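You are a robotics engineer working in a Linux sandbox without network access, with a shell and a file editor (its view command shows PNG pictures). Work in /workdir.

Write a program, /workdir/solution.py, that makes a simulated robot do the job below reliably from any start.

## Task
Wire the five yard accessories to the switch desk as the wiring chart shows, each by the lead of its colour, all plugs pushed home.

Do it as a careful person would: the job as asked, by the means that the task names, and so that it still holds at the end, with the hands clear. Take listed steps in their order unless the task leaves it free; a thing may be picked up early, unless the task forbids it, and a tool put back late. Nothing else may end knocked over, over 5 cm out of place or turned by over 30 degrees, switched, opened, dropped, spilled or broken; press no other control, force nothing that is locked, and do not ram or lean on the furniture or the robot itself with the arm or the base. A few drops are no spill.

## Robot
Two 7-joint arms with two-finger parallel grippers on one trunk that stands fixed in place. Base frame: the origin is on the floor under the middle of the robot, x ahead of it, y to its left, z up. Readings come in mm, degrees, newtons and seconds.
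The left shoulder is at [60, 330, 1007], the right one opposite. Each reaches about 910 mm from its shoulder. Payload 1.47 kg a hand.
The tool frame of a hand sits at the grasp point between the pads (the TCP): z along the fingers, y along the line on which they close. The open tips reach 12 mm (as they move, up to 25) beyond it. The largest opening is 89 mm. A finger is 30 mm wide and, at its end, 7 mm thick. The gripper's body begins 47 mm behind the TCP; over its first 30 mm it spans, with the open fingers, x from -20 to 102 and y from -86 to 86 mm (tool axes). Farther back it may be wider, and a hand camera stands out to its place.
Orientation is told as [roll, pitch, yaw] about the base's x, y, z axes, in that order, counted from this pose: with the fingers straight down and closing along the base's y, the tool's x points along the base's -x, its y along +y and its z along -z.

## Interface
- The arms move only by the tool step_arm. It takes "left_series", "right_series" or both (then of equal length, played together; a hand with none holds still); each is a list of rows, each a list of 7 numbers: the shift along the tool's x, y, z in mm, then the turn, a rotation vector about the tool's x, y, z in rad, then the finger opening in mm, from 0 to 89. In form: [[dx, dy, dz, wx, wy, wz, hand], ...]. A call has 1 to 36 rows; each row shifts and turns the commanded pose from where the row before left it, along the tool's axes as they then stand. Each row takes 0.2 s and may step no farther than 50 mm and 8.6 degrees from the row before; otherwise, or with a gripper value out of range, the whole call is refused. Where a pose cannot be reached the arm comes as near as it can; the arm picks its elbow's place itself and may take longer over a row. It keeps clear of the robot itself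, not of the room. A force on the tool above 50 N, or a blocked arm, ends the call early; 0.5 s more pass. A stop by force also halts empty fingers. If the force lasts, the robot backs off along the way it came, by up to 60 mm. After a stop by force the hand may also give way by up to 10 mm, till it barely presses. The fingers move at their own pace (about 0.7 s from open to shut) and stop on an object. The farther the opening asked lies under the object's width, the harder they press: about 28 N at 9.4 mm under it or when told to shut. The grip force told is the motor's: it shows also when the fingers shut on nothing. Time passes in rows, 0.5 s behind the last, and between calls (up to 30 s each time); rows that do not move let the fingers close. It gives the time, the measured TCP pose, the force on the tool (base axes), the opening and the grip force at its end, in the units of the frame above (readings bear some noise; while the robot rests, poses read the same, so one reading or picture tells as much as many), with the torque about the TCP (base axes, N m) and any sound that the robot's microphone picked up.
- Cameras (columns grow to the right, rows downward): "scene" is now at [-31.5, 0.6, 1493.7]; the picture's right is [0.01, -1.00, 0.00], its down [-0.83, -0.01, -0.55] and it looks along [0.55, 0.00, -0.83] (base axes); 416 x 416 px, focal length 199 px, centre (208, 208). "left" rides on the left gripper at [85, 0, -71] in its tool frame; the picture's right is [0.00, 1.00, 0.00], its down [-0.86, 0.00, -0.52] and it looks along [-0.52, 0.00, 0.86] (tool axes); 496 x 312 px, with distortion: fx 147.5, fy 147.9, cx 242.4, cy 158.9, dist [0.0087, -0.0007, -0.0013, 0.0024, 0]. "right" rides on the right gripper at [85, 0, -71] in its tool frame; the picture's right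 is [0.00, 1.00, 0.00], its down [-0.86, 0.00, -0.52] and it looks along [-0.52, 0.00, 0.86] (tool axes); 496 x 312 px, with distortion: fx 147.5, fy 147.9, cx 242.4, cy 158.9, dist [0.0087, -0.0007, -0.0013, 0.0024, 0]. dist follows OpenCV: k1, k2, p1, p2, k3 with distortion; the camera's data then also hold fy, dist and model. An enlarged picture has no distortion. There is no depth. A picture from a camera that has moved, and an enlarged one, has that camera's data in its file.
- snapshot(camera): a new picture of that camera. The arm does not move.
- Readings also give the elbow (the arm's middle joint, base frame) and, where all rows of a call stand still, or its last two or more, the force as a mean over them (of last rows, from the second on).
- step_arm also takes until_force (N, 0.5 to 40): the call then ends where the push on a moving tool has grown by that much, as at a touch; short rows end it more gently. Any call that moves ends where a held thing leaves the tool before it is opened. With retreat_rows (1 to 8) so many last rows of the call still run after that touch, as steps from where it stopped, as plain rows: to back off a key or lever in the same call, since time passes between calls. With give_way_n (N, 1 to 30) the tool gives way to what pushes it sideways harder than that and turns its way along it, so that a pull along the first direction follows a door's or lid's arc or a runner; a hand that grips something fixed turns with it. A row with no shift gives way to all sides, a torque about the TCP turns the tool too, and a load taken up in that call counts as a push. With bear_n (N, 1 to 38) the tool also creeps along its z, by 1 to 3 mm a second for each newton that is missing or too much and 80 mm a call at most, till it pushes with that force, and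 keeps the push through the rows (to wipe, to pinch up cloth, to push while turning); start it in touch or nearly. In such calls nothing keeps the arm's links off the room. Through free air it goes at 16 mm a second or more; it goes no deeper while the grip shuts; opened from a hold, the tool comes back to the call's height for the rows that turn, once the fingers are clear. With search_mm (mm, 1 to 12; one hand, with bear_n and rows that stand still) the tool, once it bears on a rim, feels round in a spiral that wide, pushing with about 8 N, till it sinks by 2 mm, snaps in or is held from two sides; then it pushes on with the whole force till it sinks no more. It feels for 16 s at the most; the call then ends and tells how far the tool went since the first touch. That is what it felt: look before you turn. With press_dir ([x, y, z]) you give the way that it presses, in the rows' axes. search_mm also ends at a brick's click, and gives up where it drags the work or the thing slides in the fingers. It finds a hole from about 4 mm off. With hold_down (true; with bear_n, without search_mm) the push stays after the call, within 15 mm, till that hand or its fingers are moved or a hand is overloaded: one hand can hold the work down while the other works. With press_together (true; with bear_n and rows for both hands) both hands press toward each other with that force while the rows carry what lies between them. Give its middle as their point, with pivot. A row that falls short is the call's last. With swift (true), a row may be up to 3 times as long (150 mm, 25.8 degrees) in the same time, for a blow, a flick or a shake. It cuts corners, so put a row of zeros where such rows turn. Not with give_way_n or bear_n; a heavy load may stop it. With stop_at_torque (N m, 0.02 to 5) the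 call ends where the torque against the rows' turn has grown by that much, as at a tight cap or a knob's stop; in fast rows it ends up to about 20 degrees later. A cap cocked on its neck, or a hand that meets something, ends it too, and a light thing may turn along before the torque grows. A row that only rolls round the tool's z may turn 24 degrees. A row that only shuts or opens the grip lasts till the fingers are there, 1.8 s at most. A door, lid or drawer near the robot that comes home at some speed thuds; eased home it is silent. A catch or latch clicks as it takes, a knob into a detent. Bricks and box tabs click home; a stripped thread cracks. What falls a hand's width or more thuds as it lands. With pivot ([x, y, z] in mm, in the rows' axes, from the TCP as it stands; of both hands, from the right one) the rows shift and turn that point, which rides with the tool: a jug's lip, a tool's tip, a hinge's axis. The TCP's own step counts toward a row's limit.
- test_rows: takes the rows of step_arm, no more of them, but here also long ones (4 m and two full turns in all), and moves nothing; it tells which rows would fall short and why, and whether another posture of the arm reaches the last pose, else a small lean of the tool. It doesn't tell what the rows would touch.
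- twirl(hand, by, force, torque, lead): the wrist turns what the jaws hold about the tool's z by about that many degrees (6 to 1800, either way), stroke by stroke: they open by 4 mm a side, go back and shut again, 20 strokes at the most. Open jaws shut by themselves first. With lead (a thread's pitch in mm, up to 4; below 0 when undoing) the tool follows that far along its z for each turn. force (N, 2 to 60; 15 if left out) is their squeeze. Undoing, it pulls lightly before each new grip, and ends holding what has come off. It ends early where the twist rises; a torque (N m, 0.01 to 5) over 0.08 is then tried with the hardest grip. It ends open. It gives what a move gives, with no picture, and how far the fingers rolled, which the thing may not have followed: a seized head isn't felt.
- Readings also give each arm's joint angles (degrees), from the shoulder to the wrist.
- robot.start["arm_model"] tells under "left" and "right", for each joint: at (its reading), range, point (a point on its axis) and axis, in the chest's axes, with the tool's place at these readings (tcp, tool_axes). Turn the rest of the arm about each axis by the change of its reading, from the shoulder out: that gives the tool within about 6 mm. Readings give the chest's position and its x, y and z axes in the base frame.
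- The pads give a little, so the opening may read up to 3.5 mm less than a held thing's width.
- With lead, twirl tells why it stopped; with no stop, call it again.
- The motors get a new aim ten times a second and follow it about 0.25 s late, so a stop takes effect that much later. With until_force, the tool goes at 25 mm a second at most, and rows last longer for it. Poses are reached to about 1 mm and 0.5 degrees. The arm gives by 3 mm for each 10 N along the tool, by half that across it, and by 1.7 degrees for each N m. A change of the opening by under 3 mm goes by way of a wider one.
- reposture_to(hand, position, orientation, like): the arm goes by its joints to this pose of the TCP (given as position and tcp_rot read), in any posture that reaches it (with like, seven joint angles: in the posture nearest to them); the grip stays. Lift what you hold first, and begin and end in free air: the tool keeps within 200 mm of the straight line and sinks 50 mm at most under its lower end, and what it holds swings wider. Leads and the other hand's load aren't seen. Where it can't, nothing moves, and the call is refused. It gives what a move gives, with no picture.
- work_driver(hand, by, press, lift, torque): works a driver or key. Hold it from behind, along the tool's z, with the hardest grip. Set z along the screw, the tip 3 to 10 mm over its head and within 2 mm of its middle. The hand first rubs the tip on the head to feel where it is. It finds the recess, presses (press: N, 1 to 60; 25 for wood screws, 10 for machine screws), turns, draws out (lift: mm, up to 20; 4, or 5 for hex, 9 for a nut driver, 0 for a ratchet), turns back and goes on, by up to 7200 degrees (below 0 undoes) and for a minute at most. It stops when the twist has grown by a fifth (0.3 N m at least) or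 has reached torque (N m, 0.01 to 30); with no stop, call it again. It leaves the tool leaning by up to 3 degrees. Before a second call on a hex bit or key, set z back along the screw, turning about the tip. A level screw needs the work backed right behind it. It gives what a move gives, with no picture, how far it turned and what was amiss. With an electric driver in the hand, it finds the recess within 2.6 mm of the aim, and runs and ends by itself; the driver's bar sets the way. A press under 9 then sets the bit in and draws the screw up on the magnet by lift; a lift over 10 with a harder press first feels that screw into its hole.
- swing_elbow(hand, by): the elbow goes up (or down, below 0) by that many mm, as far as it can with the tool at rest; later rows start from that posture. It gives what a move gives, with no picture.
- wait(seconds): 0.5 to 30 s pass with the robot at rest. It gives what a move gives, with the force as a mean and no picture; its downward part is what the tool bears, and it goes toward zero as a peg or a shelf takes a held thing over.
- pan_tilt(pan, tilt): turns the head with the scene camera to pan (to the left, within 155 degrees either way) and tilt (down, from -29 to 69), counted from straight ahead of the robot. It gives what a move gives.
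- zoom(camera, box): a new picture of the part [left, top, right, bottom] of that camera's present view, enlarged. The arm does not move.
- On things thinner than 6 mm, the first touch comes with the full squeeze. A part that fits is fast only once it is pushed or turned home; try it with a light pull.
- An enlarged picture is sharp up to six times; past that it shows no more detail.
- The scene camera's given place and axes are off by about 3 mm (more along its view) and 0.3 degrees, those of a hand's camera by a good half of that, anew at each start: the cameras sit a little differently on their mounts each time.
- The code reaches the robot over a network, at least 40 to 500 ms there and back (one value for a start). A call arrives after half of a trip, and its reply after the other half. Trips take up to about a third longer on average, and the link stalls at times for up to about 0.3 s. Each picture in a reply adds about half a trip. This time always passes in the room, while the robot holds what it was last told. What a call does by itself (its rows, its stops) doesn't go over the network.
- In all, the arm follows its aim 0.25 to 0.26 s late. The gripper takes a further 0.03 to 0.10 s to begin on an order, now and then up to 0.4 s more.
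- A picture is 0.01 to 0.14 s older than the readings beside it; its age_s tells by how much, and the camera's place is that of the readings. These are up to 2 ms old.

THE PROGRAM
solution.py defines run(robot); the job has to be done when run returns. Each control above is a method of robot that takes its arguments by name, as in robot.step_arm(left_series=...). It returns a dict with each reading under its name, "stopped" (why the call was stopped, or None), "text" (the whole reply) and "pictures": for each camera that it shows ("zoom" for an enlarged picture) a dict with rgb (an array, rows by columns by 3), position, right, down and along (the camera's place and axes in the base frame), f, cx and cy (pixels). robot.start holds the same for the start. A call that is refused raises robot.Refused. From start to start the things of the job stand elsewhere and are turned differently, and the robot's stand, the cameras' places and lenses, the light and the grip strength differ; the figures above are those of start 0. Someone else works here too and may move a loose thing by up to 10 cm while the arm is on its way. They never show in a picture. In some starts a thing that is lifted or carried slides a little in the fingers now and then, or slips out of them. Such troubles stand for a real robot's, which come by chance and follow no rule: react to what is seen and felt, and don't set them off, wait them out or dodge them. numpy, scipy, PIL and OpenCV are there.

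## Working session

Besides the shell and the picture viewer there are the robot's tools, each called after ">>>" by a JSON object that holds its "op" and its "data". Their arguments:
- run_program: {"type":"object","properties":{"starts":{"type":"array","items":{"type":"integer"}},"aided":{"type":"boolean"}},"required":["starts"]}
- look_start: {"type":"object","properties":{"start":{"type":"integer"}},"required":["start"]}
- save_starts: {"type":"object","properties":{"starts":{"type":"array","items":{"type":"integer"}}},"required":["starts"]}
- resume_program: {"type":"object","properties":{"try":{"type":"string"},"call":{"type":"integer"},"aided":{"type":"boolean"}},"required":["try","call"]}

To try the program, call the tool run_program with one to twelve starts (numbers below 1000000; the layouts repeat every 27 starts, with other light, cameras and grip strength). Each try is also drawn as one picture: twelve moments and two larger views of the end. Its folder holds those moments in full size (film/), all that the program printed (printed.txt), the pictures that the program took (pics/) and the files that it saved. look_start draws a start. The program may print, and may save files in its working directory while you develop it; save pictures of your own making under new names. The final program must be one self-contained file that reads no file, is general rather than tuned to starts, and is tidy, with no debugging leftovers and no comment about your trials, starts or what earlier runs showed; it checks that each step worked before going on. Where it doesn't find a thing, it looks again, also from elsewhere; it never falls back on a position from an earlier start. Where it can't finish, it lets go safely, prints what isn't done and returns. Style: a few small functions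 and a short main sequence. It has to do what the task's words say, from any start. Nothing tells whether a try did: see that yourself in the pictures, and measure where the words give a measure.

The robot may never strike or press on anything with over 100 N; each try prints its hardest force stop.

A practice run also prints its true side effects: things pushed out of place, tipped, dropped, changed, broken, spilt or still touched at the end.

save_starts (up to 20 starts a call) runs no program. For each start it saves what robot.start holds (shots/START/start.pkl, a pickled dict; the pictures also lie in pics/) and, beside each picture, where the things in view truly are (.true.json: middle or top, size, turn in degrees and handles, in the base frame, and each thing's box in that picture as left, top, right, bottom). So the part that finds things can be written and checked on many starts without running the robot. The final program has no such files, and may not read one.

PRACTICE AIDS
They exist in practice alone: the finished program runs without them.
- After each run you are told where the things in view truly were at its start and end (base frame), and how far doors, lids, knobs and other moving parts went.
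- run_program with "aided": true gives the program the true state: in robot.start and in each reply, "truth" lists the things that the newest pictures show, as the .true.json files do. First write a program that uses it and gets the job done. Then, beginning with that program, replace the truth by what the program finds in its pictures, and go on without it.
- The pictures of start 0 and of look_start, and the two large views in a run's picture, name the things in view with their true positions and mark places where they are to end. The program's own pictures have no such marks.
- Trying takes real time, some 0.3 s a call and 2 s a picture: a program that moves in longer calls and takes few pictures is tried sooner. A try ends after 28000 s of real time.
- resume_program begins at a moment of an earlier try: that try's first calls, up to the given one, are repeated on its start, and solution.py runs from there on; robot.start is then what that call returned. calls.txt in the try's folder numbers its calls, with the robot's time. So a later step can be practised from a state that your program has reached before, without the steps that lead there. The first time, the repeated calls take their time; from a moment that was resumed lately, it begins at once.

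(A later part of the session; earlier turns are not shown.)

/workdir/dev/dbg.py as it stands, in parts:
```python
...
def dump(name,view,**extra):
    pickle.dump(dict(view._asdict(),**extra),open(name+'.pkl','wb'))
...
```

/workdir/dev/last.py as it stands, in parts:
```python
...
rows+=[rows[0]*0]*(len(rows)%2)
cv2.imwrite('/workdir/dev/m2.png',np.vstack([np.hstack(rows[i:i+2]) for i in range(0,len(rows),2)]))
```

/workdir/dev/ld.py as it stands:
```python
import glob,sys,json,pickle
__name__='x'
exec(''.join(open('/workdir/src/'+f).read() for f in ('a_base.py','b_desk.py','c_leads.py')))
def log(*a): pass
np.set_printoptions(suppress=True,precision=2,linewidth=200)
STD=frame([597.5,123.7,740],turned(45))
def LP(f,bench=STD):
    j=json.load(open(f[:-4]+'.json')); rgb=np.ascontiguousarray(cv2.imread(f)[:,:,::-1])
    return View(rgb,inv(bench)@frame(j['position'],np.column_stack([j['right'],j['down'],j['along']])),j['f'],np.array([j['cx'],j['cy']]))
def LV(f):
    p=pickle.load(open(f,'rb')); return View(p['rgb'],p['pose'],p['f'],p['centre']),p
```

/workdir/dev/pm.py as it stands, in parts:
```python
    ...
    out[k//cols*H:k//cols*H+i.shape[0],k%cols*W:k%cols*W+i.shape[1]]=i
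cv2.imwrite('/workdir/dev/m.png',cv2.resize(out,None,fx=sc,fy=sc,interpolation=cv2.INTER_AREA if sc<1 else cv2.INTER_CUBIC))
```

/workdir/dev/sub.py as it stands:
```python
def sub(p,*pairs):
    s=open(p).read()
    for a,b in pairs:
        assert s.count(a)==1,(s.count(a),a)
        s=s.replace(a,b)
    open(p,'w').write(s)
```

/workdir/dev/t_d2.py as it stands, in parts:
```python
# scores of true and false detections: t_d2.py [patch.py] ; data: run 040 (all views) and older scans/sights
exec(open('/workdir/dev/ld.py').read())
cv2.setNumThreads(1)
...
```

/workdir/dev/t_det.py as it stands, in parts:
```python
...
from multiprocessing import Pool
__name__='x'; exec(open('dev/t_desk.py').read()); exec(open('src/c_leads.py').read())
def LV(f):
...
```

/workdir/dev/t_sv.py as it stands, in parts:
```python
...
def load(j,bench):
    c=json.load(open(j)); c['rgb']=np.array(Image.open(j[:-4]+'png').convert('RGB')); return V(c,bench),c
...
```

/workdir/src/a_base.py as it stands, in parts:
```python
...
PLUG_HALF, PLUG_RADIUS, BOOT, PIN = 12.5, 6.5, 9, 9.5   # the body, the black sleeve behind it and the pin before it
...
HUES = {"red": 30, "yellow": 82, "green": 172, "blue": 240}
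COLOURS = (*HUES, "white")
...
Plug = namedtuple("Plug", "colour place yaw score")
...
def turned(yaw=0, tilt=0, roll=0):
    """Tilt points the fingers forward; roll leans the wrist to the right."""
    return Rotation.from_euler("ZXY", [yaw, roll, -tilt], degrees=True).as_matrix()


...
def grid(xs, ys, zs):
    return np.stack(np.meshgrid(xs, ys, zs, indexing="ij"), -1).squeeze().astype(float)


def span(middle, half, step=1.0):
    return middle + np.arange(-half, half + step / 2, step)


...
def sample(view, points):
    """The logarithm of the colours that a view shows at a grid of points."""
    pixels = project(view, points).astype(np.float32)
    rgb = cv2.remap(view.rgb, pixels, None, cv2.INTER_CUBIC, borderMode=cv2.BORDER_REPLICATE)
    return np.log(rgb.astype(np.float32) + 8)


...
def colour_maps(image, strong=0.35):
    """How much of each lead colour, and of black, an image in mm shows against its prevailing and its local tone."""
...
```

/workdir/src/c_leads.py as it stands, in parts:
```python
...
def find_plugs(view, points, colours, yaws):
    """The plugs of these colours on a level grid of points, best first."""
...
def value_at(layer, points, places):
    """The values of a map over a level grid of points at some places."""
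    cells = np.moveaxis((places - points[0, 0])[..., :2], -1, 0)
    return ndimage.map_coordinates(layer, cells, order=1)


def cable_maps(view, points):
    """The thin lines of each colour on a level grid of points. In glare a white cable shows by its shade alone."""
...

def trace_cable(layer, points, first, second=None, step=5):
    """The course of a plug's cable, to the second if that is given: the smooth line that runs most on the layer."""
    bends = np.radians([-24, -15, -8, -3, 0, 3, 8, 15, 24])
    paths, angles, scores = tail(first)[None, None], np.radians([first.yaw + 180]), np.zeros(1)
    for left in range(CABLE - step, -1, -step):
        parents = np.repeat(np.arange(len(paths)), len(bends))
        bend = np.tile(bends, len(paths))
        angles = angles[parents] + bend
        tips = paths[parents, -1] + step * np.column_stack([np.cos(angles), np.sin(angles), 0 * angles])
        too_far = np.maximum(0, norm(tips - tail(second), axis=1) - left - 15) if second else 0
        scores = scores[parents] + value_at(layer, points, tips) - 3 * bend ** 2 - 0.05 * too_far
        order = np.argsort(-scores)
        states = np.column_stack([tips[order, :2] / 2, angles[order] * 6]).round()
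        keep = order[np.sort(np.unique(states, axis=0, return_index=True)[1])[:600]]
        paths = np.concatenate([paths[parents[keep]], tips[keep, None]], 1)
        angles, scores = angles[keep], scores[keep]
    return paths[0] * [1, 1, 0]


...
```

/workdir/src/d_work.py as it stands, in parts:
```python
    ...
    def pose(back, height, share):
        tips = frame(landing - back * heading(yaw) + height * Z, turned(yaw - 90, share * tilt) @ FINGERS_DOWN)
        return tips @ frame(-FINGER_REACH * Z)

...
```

```bash
cd /workdir && cat > /tmp/r3.py <<'E'
exec(open('/workdir/dev/ld.py').read())
tiles=[]
for f in sorted(glob.glob('/workdir/runs/*/bend*.pkl')):
    v,o=LV(f)
    if 'piece' not in o: continue
    piece=o['piece']; middle=piece[len(piece)//2]
    points=grid(span(middle[0],90),span(middle[1],90),2); maps=cable_maps(v,points)
    shifts=grid(span(0,16),span(0,16),0).reshape(-1,1,3)
    col=max(COLOURS,key=lambda c:value_at(maps[c],points,piece+shifts).mean(1).max()*(2 if c=='white' else 1))
    res=[]
    for s in (0,2,3):
        m=cv2.GaussianBlur(maps[col],(0,0),s) if s else maps[col]
        match=value_at(m,points,piece+shifts).mean(1); res.append((round(float(match.max()),2),shifts[match.argmax(),0]))
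    print(f[14:],col,res)
    im=cv2.resize(np.clip(np.exp(sample(v,points))-8,0,255).astype(np.uint8)[40:140,40:140],None,fx=2.5,fy=2.5,interpolation=cv2.INTER_CUBIC)
    for (sc,sh),c in ((res[0],(255,0,0)),(res[2],(0,0,255))):
        for p in piece+sh: cv2.circle(im,(int(2.5*(p[1]-points[0,0,1]-39.5)),int(2.5*(p[0]-points[0,0,0]-39.5))),1,c,-1)
    cv2.putText(im,f[14:27],(2,12),0,.45,(0,128,0),1); tiles.append(im)
tiles=tiles[-24:]; tiles+=[tiles[0]*0]*(-len(tiles)%6)
cv2.imwrite('/workdir/dev/m.png',np.vstack([np.hstack(tiles[i:i+6]) for i in range(0,len(tiles),6)])[:,:,::-1])
E
python3 /tmp/r3.py | sed 's/array//g'
```

```text
019_start27/bend00.pkl white [(0.47, ([1., 4., 0.])), (0.32, ([3., 3., 0.])), (0.27, ([3., 3., 0.]))]
019_start27/bend01.pkl white [(0.32, ([-2.,  3.,  0.])), (0.22, ([-3.,  1.,  0.])), (0.19, ([-2., -1.,  0.]))]
019_start27/bend02.pkl white [(0.47, ([ 1., -2.,  0.])), (0.31, ([ 2., -2.,  0.])), (0.26, ([ 3., -1.,  0.]))]
020_start28/bend00.pkl white [(0.78, ([2., 1., 0.])), (0.39, ([2., 1., 0.])), (0.28, ([2., 1., 0.]))]
020_start29/bend00.pkl blue [(0.67, ([ 1., -3.,  0.])), (0.42, ([ 1., -3.,  0.])), (0.31, ([ 1., -3.,  0.]))]
020_start29/bend01.pkl white [(0.39, ([2., 0., 0.])), (0.22, ([2., 0., 0.])), (0.2, ([-2.,  0.,  0.]))]
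020_start30/bend00.pkl white [(0.58, ([ 1., -8.,  0.])), (0.32, ([ 1., -8.,  0.])), (0.25, ([ 1., -8.,  0.]))]
020_start31/bend00.pkl white [(0.5, ([-7.,  3.,  0.])), (0.38, ([-6.,  2.,  0.])), (0.33, ([-5.,  1.,  0.]))]
022_start30/bend00.pkl white [(0.63, ([ 0., -9.,  0.])), (0.32, ([ 0., -9.,  0.])), (0.23, ([ 0., -9.,  0.]))]
022_start32/bend00.pkl white [(0.29, ([-3., -6.,  0.])), (0.2, ([-16.,   5.,   0.])), (0.18, ([-16.,   5.,   0.]))]
022_start33/bend00.pkl white [(0.27, ([2., 3., 0.])), (0.16, ([ 5., -4.,  0.])), (0.14, ([ 5., -4.,  0.]))]
022_start33/bend01.pkl white [(0.35, ([-1., -3.,  0.])), (0.21, ([ 1., -3.,  0.])), (0.19, ([ 3., -3.,  0.]))]
025_start34/bend00.pkl white [(0.67, ([ 4., -3.,  0.])), (0.34, ([ 4., -3.,  0.])), (0.25, ([ 3., -4.,  0.]))]
025_start35/bend00.pkl white [(0.45, ([1., 2., 0.])), (0.24, ([2., 1., 0.])), (0.18, ([3., 1., 0.]))]
025_start37/bend00.pkl white [(0.39, ([ 4., -8.,  0.])), (0.23, ([ 4., -8.,  0.])), (0.19, ([ 4., -8.,  0.]))]
026_start36/bend00.pkl white [(0.64, ([-8.,  6.,  0.])), (0.33, ([-7.,  6.,  0.])), (0.24, ([-7.,  6.,  0.]))]
026_start38/bend00.pkl white [(0.76, ([1., 1., 0.])), (0.36, ([1., 1., 0.])), (0.26, ([1., 1., 0.]))]
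026_start39/bend00.pkl white [(0.47, ([7., 6., 0.])), (0.36, ([3., 5., 0.])), (0.33, ([4., 4., 0.]))]
026_start40/bend00.pkl white [(0.5, ([ 5., -4.,  0.])), (0.26, ([ 5., -4.,  0.])), (0.19, ([ 5., -4.,  0.]))]
027_start38/bend00.pkl green [(0.76, ([ 4., -2.,  0.])), (0.46, ([16., -2.,  0.])), (0.33, ([16., -2.,  0.]))]
031_start41/bend00.pkl white [(0.72, ([-3.,  0.,  0.])), (0.4, ([-4.,  0.,  0.])), (0.3, ([-4.,  0.,  0.]))]
031_start42/bend00.pkl white [(0.61, ([-4.,  0.,  0.])), (0.31, ([-4.,  0.,  0.])), (0.22, ([-4.,  0.,  0.]))]
031_start43/bend00.pkl white [(0.73, ([-3., -2.,  0.])), (0.36, ([-4., -2.,  0.])), (0.26, ([-4., -2.,  0.]))]
042_start1099/bend00.pkl white [(0.49, ([1., 1., 0.])), (0.4, ([2., 1., 0.])), (0.34, ([2., 1., 0.]))]
042_start122/bend00.pkl white [(0.71, ([-2.,  0.,  0.])), (0.41, ([-2.,  0.,  0.])), (0.3, ([-2.,  0.,  0.]))]
042_start16/bend00.pkl white [(0.62, ([1., 1., 0.])), (0.36, ([1., 1., 0.])), (0.28, ([1., 1., 0.]))]
042_start19/bend00.pkl white [(0.47, ([2., 2., 0.])), (0.2, ([1., 2., 0.])), (0.17, ([3., 3., 0.]))]
042_start19/bend01.pkl blue [(0.58, ([ 3., -2.,  0.])), (0.35, ([ 3., -2.,  0.])), (0.26, ([ 3., -2.,  0.]))]
044_start1082/bend00.pkl blue [(0.67, ([1., 1., 0.])), (0.4, ([1., 1., 0.])), (0.3, ([1., 1., 0.]))]
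044_start1084/bend00.pkl white [(0.51, ([3., 5., 0.])), (0.34, ([4., 5., 0.])), (0.29, ([5., 3., 0.]))]
044_start1085/bend00.pkl white [(0.35, ([-4.,  5.,  0.])), (0.23, ([-5.,  5.,  0.])), (0.2, ([-5.,  4.,  0.]))]
```

View /workdir/dev/m.png

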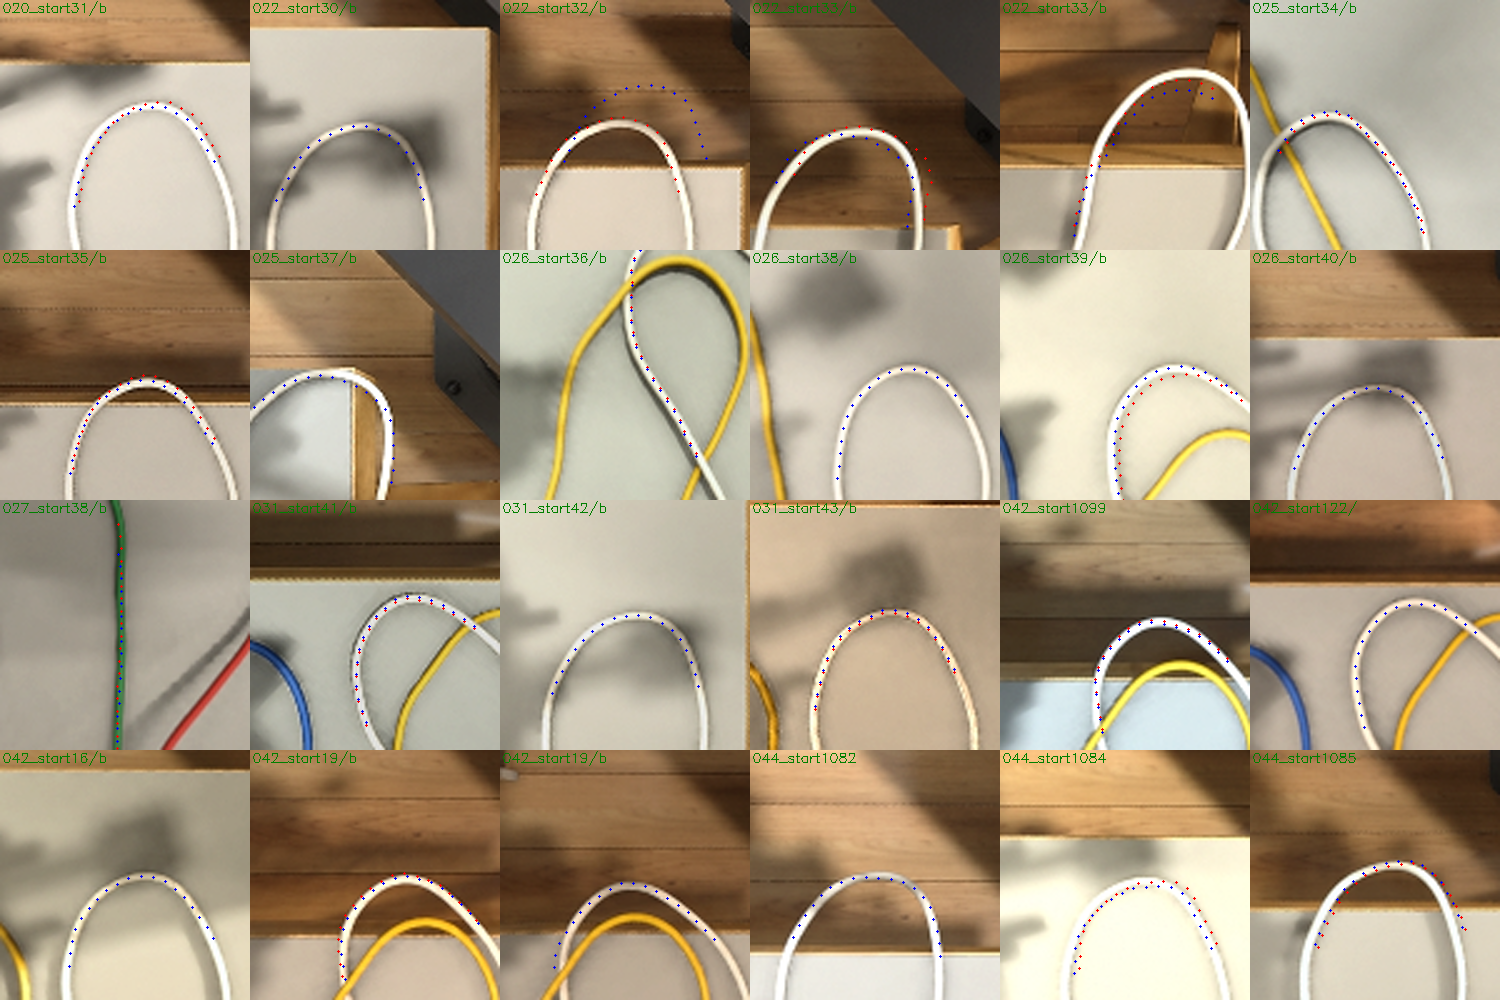

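```bash
cd /workdir && cat > /tmp/newmap.py <<'E'
def cable_maps(view, points):
    """The thin lines of each colour on a level grid of points. In glare a white cable shows by its shade alone."""
    image = sample(view, points)
    maps = colour_maps(image, strong=0.14)
    smooth = cv2.GaussianBlur(image, (0, 0), 0.7)
    ground = cv2.resize(ndimage.median_filter(smooth[::2, ::2], (7, 7, 1)), image.shape[1::-1])
    local = smooth - ground
    light, shade = (cv2.morphologyEx(smooth[..., 2], kind, np.ones((7, 7), np.uint8))
                    for kind in (cv2.MORPH_TOPHAT, cv2.MORPH_BLACKHAT))
    ridge = np.minimum(light, local[..., 2]) * (local.min(-1) > -0.05)
    glare = (ground[..., 2] > np.log(255)) * (sum(maps[colour] for colour in HUES) < 0.3)
    maps["white"] = np.clip(np.maximum(ridge, shade * glare) / 0.1, 0, 1)
    return {colour: maps[colour] * (1 - cv2.blur(maps[colour], (15, 15))) for colour in COLOURS}
E
cat > /tmp/r3.py <<'E'
exec(open('/workdir/dev/ld.py').read())
old=cable_maps
exec(open('/tmp/newmap.py').read())
tiles=[]
for f in sorted(glob.glob('/workdir/runs/*/bend*.pkl')):
    v,o=LV(f)
    if 'piece' not in o or '027_' in f: continue
    piece=o['piece']; middle=piece[len(piece)//2]
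    points=grid(span(middle[0],90),span(middle[1],90),2)
    shifts=grid(span(0,16),span(0,16),0).reshape(-1,1,3)
    res=[]
    for fn in (old,cable_maps):
        m=fn(v,points)['white']
        match=value_at(cv2.GaussianBlur(m,(0,0),1) if fn is not old else m,points,piece+shifts).mean(1); res.append((round(float(match.max()),2),shifts[match.argmax(),0]))
    print(f[14:],res)
    im=np.clip(np.exp(sample(v,points))-8,0,255).astype(np.uint8); mm=np.repeat((m*255).astype(np.uint8)[...,None],3,2)
    im=cv2.resize(im[40:140,40:140],None,fx=2,fy=2,interpolation=cv2.INTER_CUBIC)
    for (sc,sh),c in ((res[0],(255,0,0)),(res[1],(0,0,255))):
        for p in piece+sh: cv2.circle(im,(int(2*(p[1]-points[0,0,1]-39.5)),int(2*(p[0]-points[0,0,0]-39.5))),1,c,-1)
    cv2.putText(im,f[14:27],(2,12),0,.45,(0,128,0),1); tiles.append(np.hstack([im,np.vstack([mm[40:140,40:140],mm[:100,:100]*0])]))
tiles=tiles[-30:]; tiles+=[tiles[0]*0]*(-len(tiles)%5)
cv2.imwrite('/workdir/dev/m.png',np.vstack([np.hstack(tiles[i:i+5]) for i in range(0,len(tiles),5)])[:,:,::-1])
E
python3 /tmp/r3.py | sed 's/array//g' | cut -c1-100 | awk '{print}' | tail -32
```

```text
019_start27/bend00.pkl [(0.47, ([1., 4., 0.])), (0.32, ([0., 1., 0.]))]
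019_start27/bend01.pkl [(0.32, ([-2.,  3.,  0.])), (0.25, ([-5.,  1.,  0.]))]
019_start27/bend02.pkl [(0.47, ([ 1., -2.,  0.])), (0.39, ([2., 2., 0.]))]
020_start28/bend00.pkl [(0.78, ([2., 1., 0.])), (0.61, ([2., 1., 0.]))]
020_start29/bend00.pkl [(0.18, ([-2., -2.,  0.])), (0.55, ([ 1., -3.,  0.]))]
020_start29/bend01.pkl [(0.39, ([2., 0., 0.])), (0.56, ([ 0., -3.,  0.]))]
020_start30/bend00.pkl [(0.58, ([ 1., -8.,  0.])), (0.51, ([ 1., -8.,  0.]))]
020_start31/bend00.pkl [(0.5, ([-7.,  3.,  0.])), (0.6, ([-6.,  0.,  0.]))]
022_start30/bend00.pkl [(0.63, ([ 0., -9.,  0.])), (0.55, ([ 0., -8.,  0.]))]
022_start32/bend00.pkl [(0.29, ([-3., -6.,  0.])), (0.58, ([-2., -5.,  0.]))]
022_start33/bend00.pkl [(0.27, ([2., 3., 0.])), (0.5, ([5., 0., 0.]))]
022_start33/bend01.pkl [(0.35, ([-1., -3.,  0.])), (0.47, ([-6.,  0.,  0.]))]
025_start34/bend00.pkl [(0.67, ([ 4., -3.,  0.])), (0.52, ([ 4., -3.,  0.]))]
025_start35/bend00.pkl [(0.45, ([1., 2., 0.])), (0.58, ([2., 1., 0.]))]
025_start37/bend00.pkl [(0.39, ([ 4., -8.,  0.])), (0.43, ([ 3., -8.,  0.]))]
026_start36/bend00.pkl [(0.64, ([-8.,  6.,  0.])), (0.52, ([-8.,  6.,  0.]))]
026_start38/bend00.pkl [(0.76, ([1., 1., 0.])), (0.6, ([1., 1., 0.]))]
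026_start39/bend00.pkl [(0.47, ([7., 6., 0.])), (0.63, ([5., 3., 0.]))]
026_start40/bend00.pkl [(0.5, ([ 5., -4.,  0.])), (0.58, ([ 5., -4.,  0.]))]
031_start41/bend00.pkl [(0.72, ([-3.,  0.,  0.])), (0.58, ([-3.,  0.,  0.]))]
031_start42/bend00.pkl [(0.61, ([-4.,  0.,  0.])), (0.55, ([-4.,  0.,  0.]))]
031_start43/bend00.pkl [(0.73, ([-3., -2.,  0.])), (0.58, ([-4., -2.,  0.]))]
042_start1099/bend00.pkl [(0.49, ([1., 1., 0.])), (0.49, ([2., 1., 0.]))]
042_start122/bend00.pkl [(0.71, ([-2.,  0.,  0.])), (0.61, ([-2.,  0.,  0.]))]
042_start16/bend00.pkl [(0.62, ([1., 1., 0.])), (0.6, ([1., 1., 0.]))]
042_start19/bend00.pkl [(0.47, ([2., 2., 0.])), (0.53, ([5., 3., 0.]))]
042_start19/bend01.pkl [(0.28, ([3., 1., 0.])), (0.54, ([ 4., -1.,  0.]))]
044_start1082/bend00.pkl [(0.27, ([12.,  0.,  0.])), (0.51, ([1., 1., 0.]))]
044_start1084/bend00.pkl [(0.51, ([3., 5., 0.])), (0.46, ([3., 1., 0.]))]
044_start1085/bend00.pkl [(0.35, ([-4.,  5.,  0.])), (0.61, ([-4.,  1.,  0.]))]
```

View /workdir/dev/m.png

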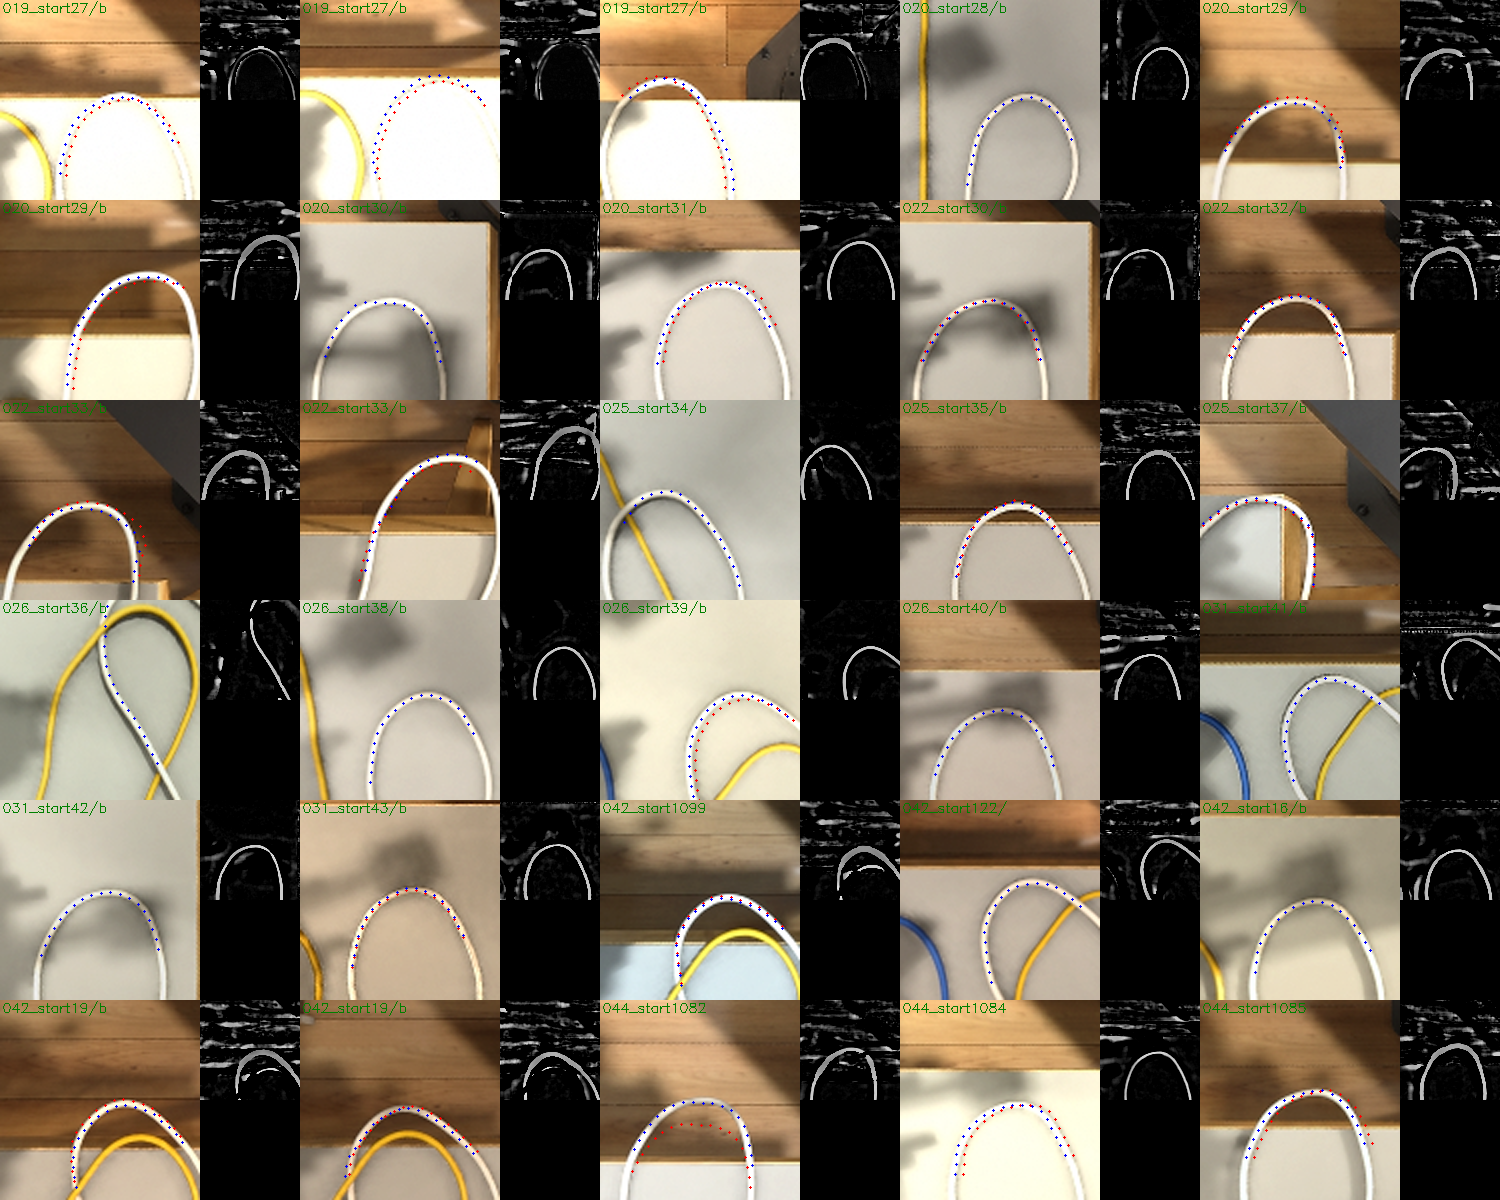

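```bash
cd /workdir && python3 - <<'E'
exec(open('dev/sub.py').read())
s=open('src/c_leads.py').read()
a=s.index('def cable_maps'); b=s.index('def trace_cable')
new='''def cable_maps(view, points):
    """The thin lines of each colour on a level grid of points. In glare a white cable shows by its shade alone."""
    image = sample(view, points)
    maps = colour_maps(image, strong=0.14)
    smooth = cv2.GaussianBlur(image, (0, 0), 0.7)
    ground = cv2.resize(ndimage.median_filter(smooth[::2, ::2], (7, 7, 1)), image.shape[1::-1])
    red, _, blue = np.moveaxis(smooth, -1, 0)
    light, shade = (cv2.morphologyEx(blue, kind, np.ones((7, 7), np.uint8))
                    for kind in (cv2.MORPH_TOPHAT, cv2.MORPH_BLACKHAT))
    pale = ((smooth - ground).min(-1) > -0.05) & (blue > red - 0.5)
    glare = (ground[..., 2] > np.log(255)) & (sum(maps[colour] for colour in HUES) < 0.3)
    maps["white"] = np.clip(np.maximum(np.minimum(light, blue - ground[..., 2]) * pale, shade * glare) / 0.1, 0, 1)
    return {colour: maps[colour] * (1 - cv2.blur(maps[colour], (15, 15))) for colour in COLOURS}


'''
open('src/c_leads.py','w').write(s[:a]+new+s[b:])
E
cat > /tmp/r4.py <<'E'
exec(open('/workdir/dev/ld.py').read())
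tiles=[]; items=[]
for f in sorted(glob.glob('/workdir/runs/04[24]*/over0*.pkl')):
    v,o=LV(f); items.append((f[14:27],v,[Plug(*p) for p in o['plugs']]))
for run,n in (('1080',54),('1081',52),('1126',54),('1082',99),('1084',98),('1085',98)):
    v=LP(f'/workdir/runs/043_start{run}/pics/{n:03}_zoom.png'); p=find_plugs(v,grid(span(-130,100),span(100,150),PLUG_RADIUS),['white'],range(-60,60,10))
    items.append((run,v,p[:2]))
for name,v,plugs in items:
    points=grid(span(-200,170),span(100,150),2)
    m=cable_maps(v,points)['white']; c=trace_cable(m,points,*plugs)
    im=np.clip(np.exp(sample(v,points))-8,0,255).astype(np.uint8); mm=np.repeat((m*255).astype(np.uint8)[...,None],3,2)
    for p in c: cv2.circle(im,(int(p[1]-points[0,0,1]+.5),int(p[0]-points[0,0,0]+.5)),1,(255,0,255),-1)
    cv2.putText(im,name,(2,12),0,.45,(0,128,0),1); tiles.append(np.hstack([im,mm]))
tiles+=[tiles[0]*0]*(-len(tiles)%3)
cv2.imwrite('/workdir/dev/m.png',np.vstack([np.hstack(tiles[i:i+3]) for i in range(0,len(tiles),3)])[:,:,::-1])
E
python3 /tmp/r4.py
cat > /tmp/r5.py <<'E'
exec(open('/workdir/dev/ld.py').read())
def coverage(view,plug):
    points = grid(span(plug.place[0], 40), span(plug.place[1], 40), 2 * PLUG_RADIUS)
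    maps = cable_maps(view, points)
    top = plug.place + grid(span(0, 10), span(0, 4), 0) @ turned(plug.yaw).T
    return max((value_at(maps[c], points, top).mean(),c) for c in COLOURS if c != plug.colour)
from multiprocessing import Pool
def one(f):
    v,o=LV(f); plug=Plug(*o['plug'])
    if plug.place[2]>10: return None
    points = grid(span(plug.place[0], 70), span(plug.place[1], 70), plug.place[2])
    near=[s for s in find_plugs(v,points,[plug.colour],span(plug.yaw,30,3)) if norm(s.place-plug.place)<22 and s.score>.5]
    if not near: return None
    return (*coverage(v,near[0]),f,tuple(near[0]))
R=[r for r in map(one,sorted(glob.glob('/workdir/runs/0[2-4]*/sight*.pkl'))) if r]
R.sort(key=lambda r:-r[0]); pickle.dump(R,open('/tmp/R.pkl','wb')); print(len(R),np.percentile([r[0] for r in R],[50,75,90,95]))
v=LP('/workdir/runs/043_start1082/pics/544_zoom.png'); p=find_plugs(v,grid(span(-80,70),span(-280,70),6.5),['green'],range(-180,180,6))[0]; print(p,coverage(v,p))
tiles=[]
for s,c,f,p in R[:30]:
    v,o=LV(f); p=Plug(*p); pts=p.place+grid(span(0,30,.33),span(0,30,.33),6)@turned(p.yaw).T
    im=np.clip(np.exp(sample(v,pts))-8,0,255).astype(np.uint8); cv2.putText(im,f'{s:.2f} {c} sc{p.score:.2f}',(2,12),0,.45,(255,0,255),1); tiles.append(im)
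cv2.imwrite('/workdir/dev/m2.png',np.vstack([np.hstack(tiles[i:i+10]) for i in range(0,len(tiles),10)])[:,:,::-1])
E
python3 /tmp/r5.py
```

```text
221 [0.   0.04 0.12 0.14]
Plug(colour='green', place=array([ -86. , -291. ,    6.5]), yaw=np.float64(-72.0), score=np.float64(1.0671241283416748)) (np.float32(0.11726168), 'white')
```

View /workdir/dev/m.png

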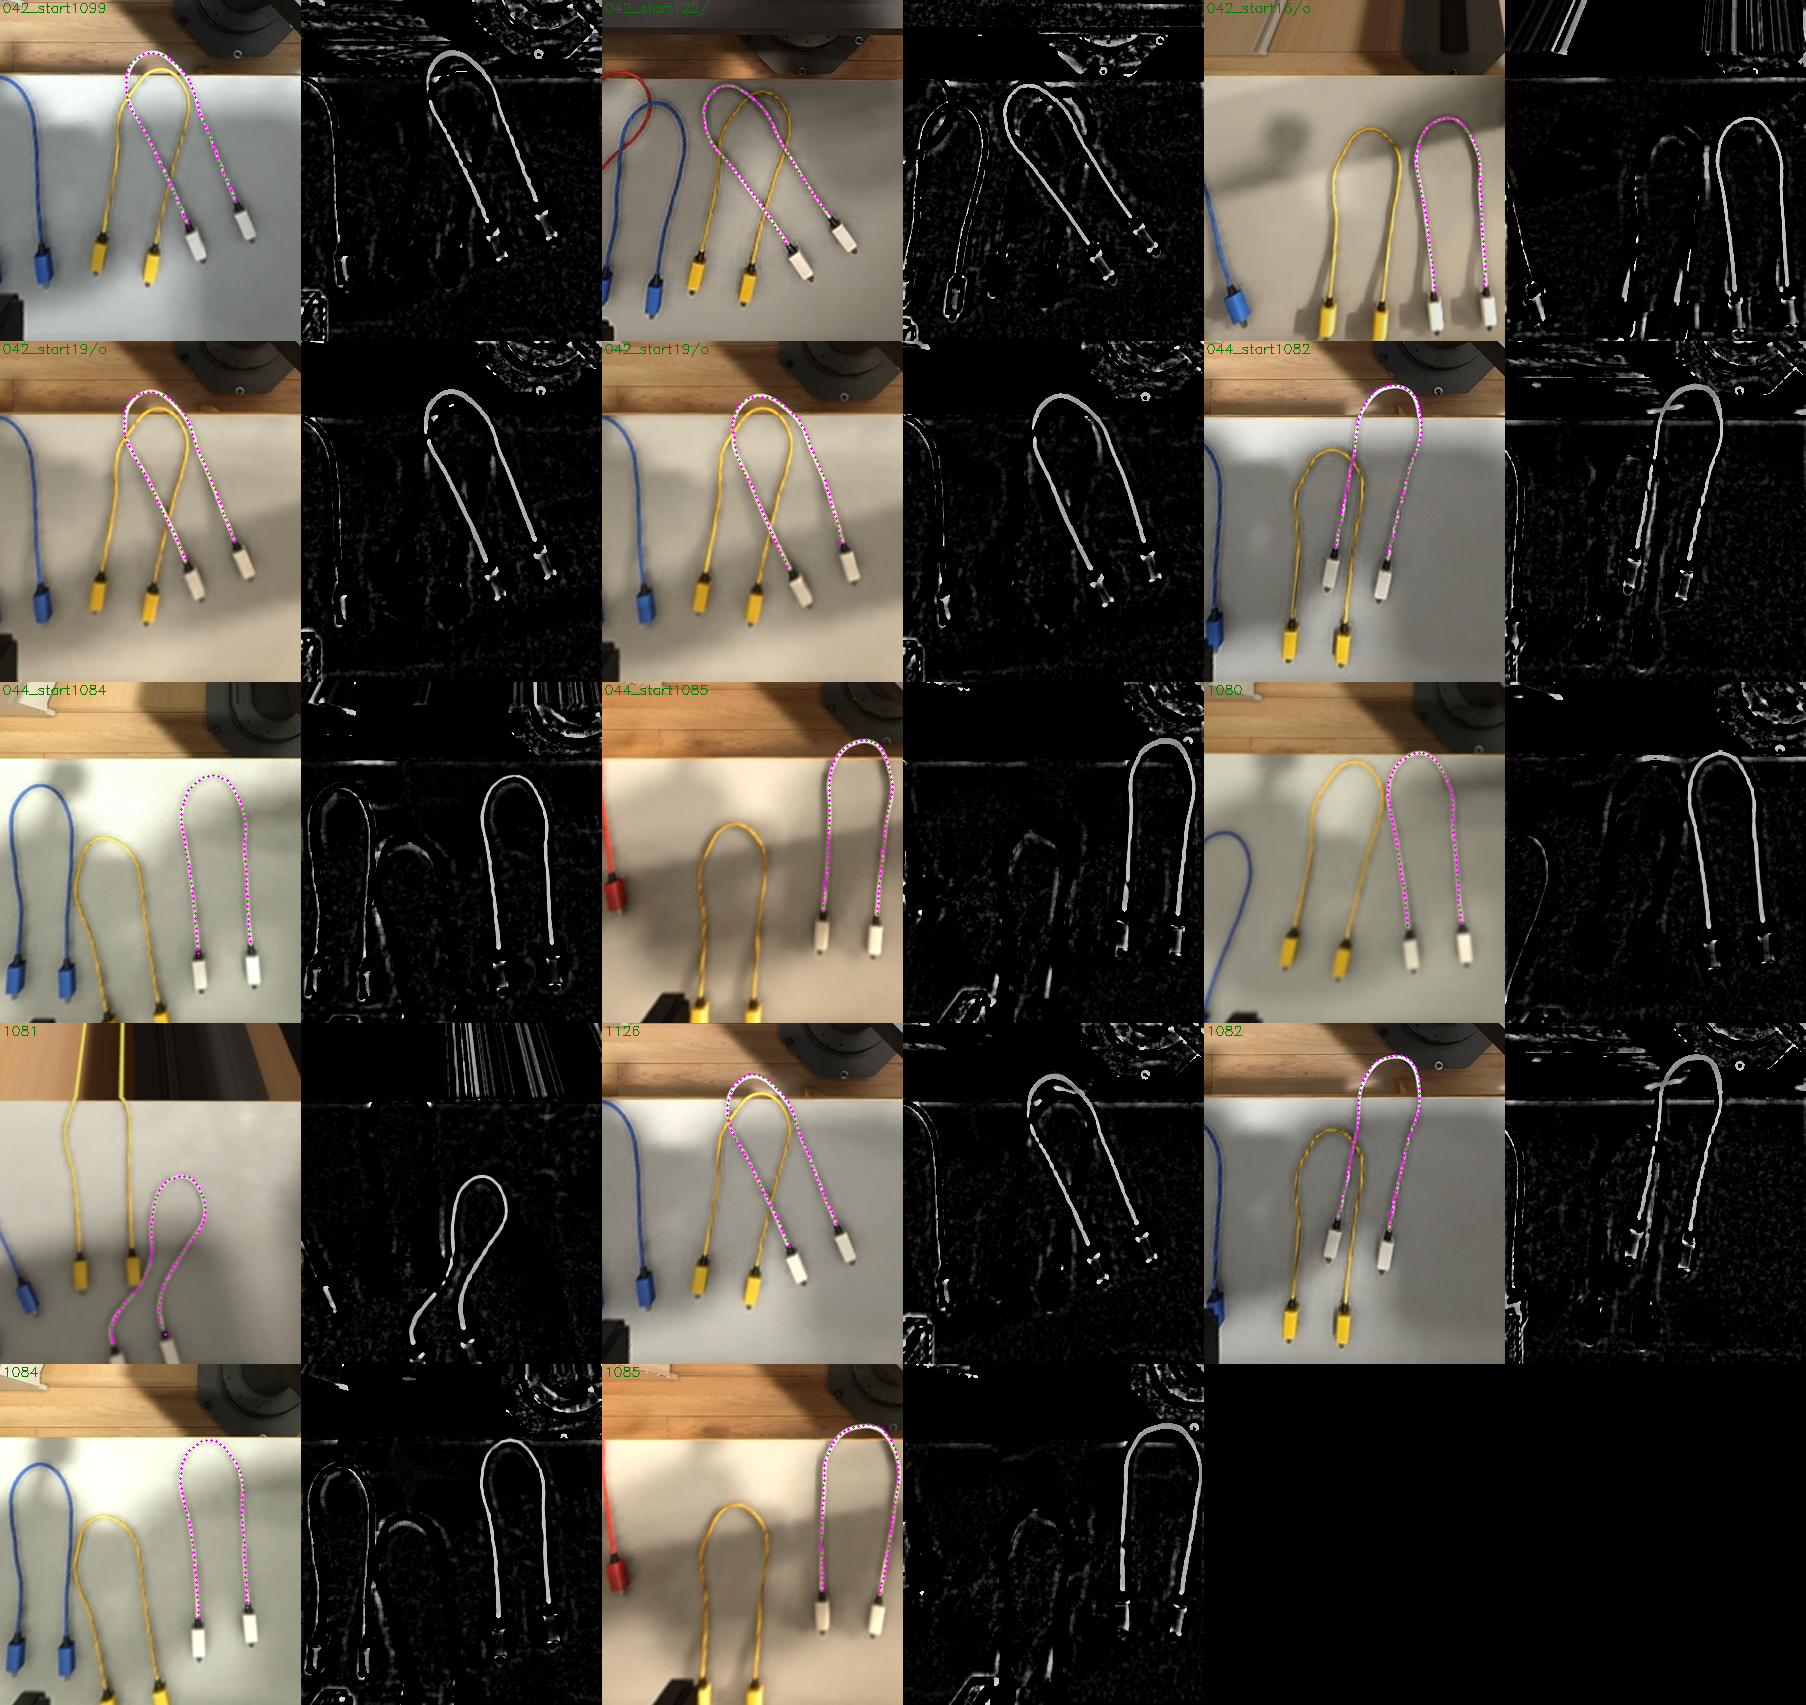

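View /workdir/dev/m2.png

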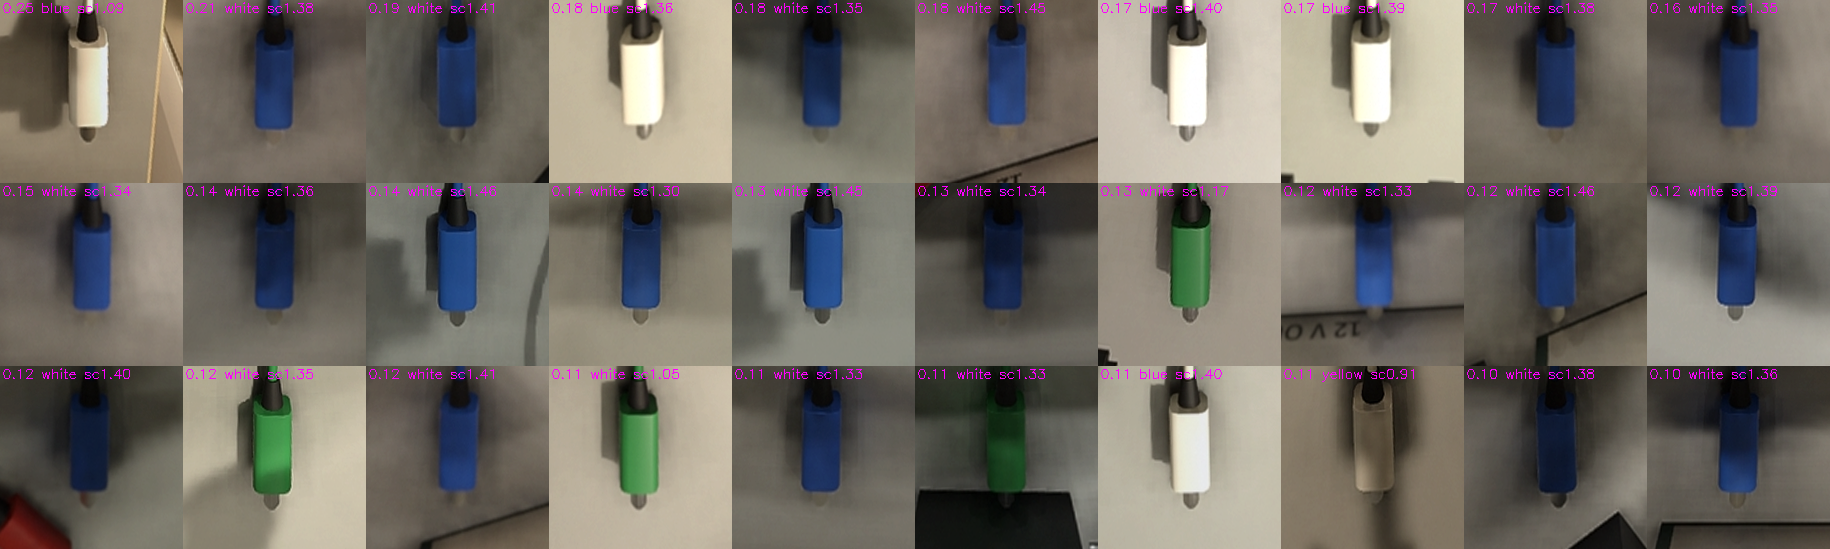

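```bash
cd /workdir && cat > /tmp/r6.py <<'E'
exec(open('/workdir/dev/ld.py').read())
def coverage(view,plug):
    top = sample(view, plug.place + grid(span(0, 9), span(0, 3.5), 4) @ turned(plug.yaw).T)
    tint = top - top.mean(-1, keepdims=True)
    return np.percentile(norm(tint - np.median(tint, (0, 1)), axis=-1),92)
R=[(coverage(LV(f)[0],Plug(*p)),LV(f)[0],Plug(*p)) for s,c,f,p in pickle.load(open('/tmp/R.pkl','rb'))]
print(np.percentile([r[0] for r in R],[50,75,90,95,100]))
# close-ups of the unaided runs
for d in sorted(glob.glob('/workdir/runs/0[34]*')):
    if not any(k in d for k in ('1082','1099','start25','start19','1081','1126')): continue
    for f in sorted(glob.glob(d+'/pics/*zoom.png')):
        v=LP(f); eye=v.pose[:3,3]
        if not 140<eye[2]<185: continue
        c=eye+v.pose[:3,2]*(6.5-eye[2])/v.pose[2,2]
        ps=[p for p in find_plugs(v,grid(span(c[0],50),span(c[1],50),6.5),COLOURS,range(-180,180,8)) if p.score>.6 and norm(p.place-c)<25]
        if ps: R.append((coverage(v,ps[0]),v,ps[0]))
R.sort(key=lambda r:-r[0]); tiles=[]; print(len(R))
for s,v,p in R[:20]:
    pts=p.place+grid(span(0,30,.33),span(0,30,.33),4)@turned(p.yaw).T
    im=np.clip(np.exp(sample(v,pts))-8,0,255).astype(np.uint8); cv2.putText(im,f'{s:.2f} {p.colour} sc{p.score:.2f}',(2,12),0,.45,(255,0,255),1); tiles.append(im)
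cv2.imwrite('/workdir/dev/m2.png',np.vstack([np.hstack(tiles[i:i+10]) for i in range(0,len(tiles),10)])[:,:,::-1])
E
python3 /tmp/r6.py
```

```text
[0.05 0.08 0.12 0.13 0.85]
523
```

View /workdir/dev/m2.png

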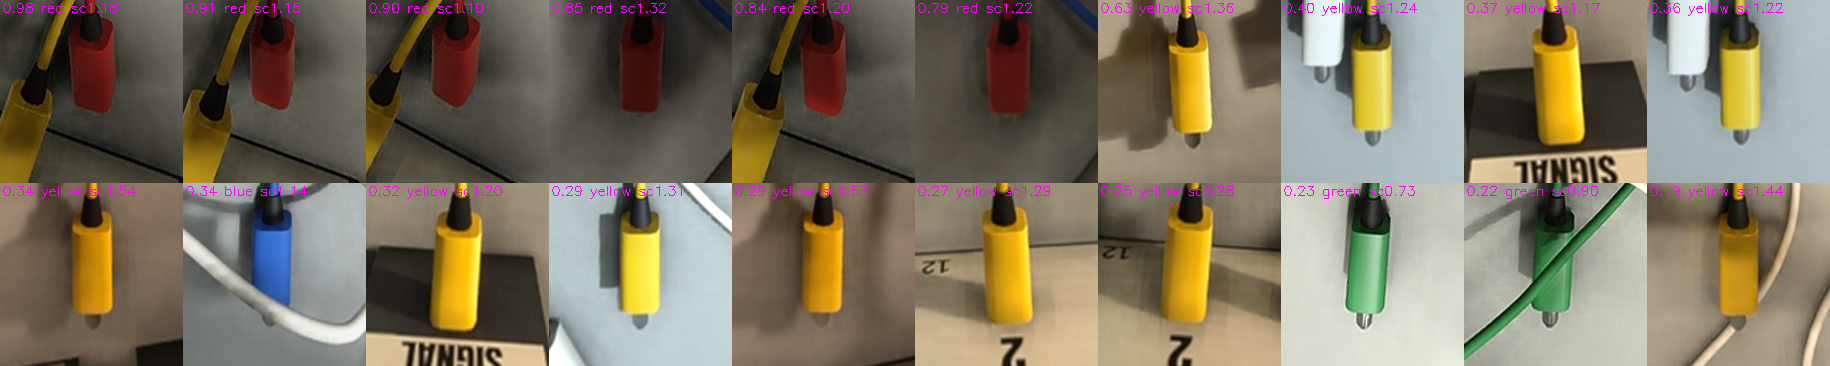

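```bash
cd /workdir && python3 - <<'E'
s=open('/tmp/r6.py').read()
a=s.index('def coverage'); b=s.index('R=[')
s=s[:a]+'''def coverage(view,plug):
    points = grid(span(plug.place[0], 70), span(plug.place[1], 70), plug.place[2] + 4)
    maps = colour_maps(sample(view, points))
    top = plug.place + grid(span(2, 7), span(0, 3), 0) @ turned(plug.yaw).T
    hues = {colour: value_at(maps[colour], points, top) for colour in HUES}
    return np.mean((hues.pop(plug.colour, 1) < 0.3) | (sum(hues.values()) > 0.6))
'''+s[b:].replace("if not 140<eye[2]<185","if not 130<eye[2]<200").replace("norm(p.place-c)<25]","norm(p.place-c)<35 and p.place[0]<-25]")
open('/tmp/r6.py','w').write(s)
E
python3 /tmp/r6.py
```

```text
[0.   0.   0.   0.   0.13]
335
```

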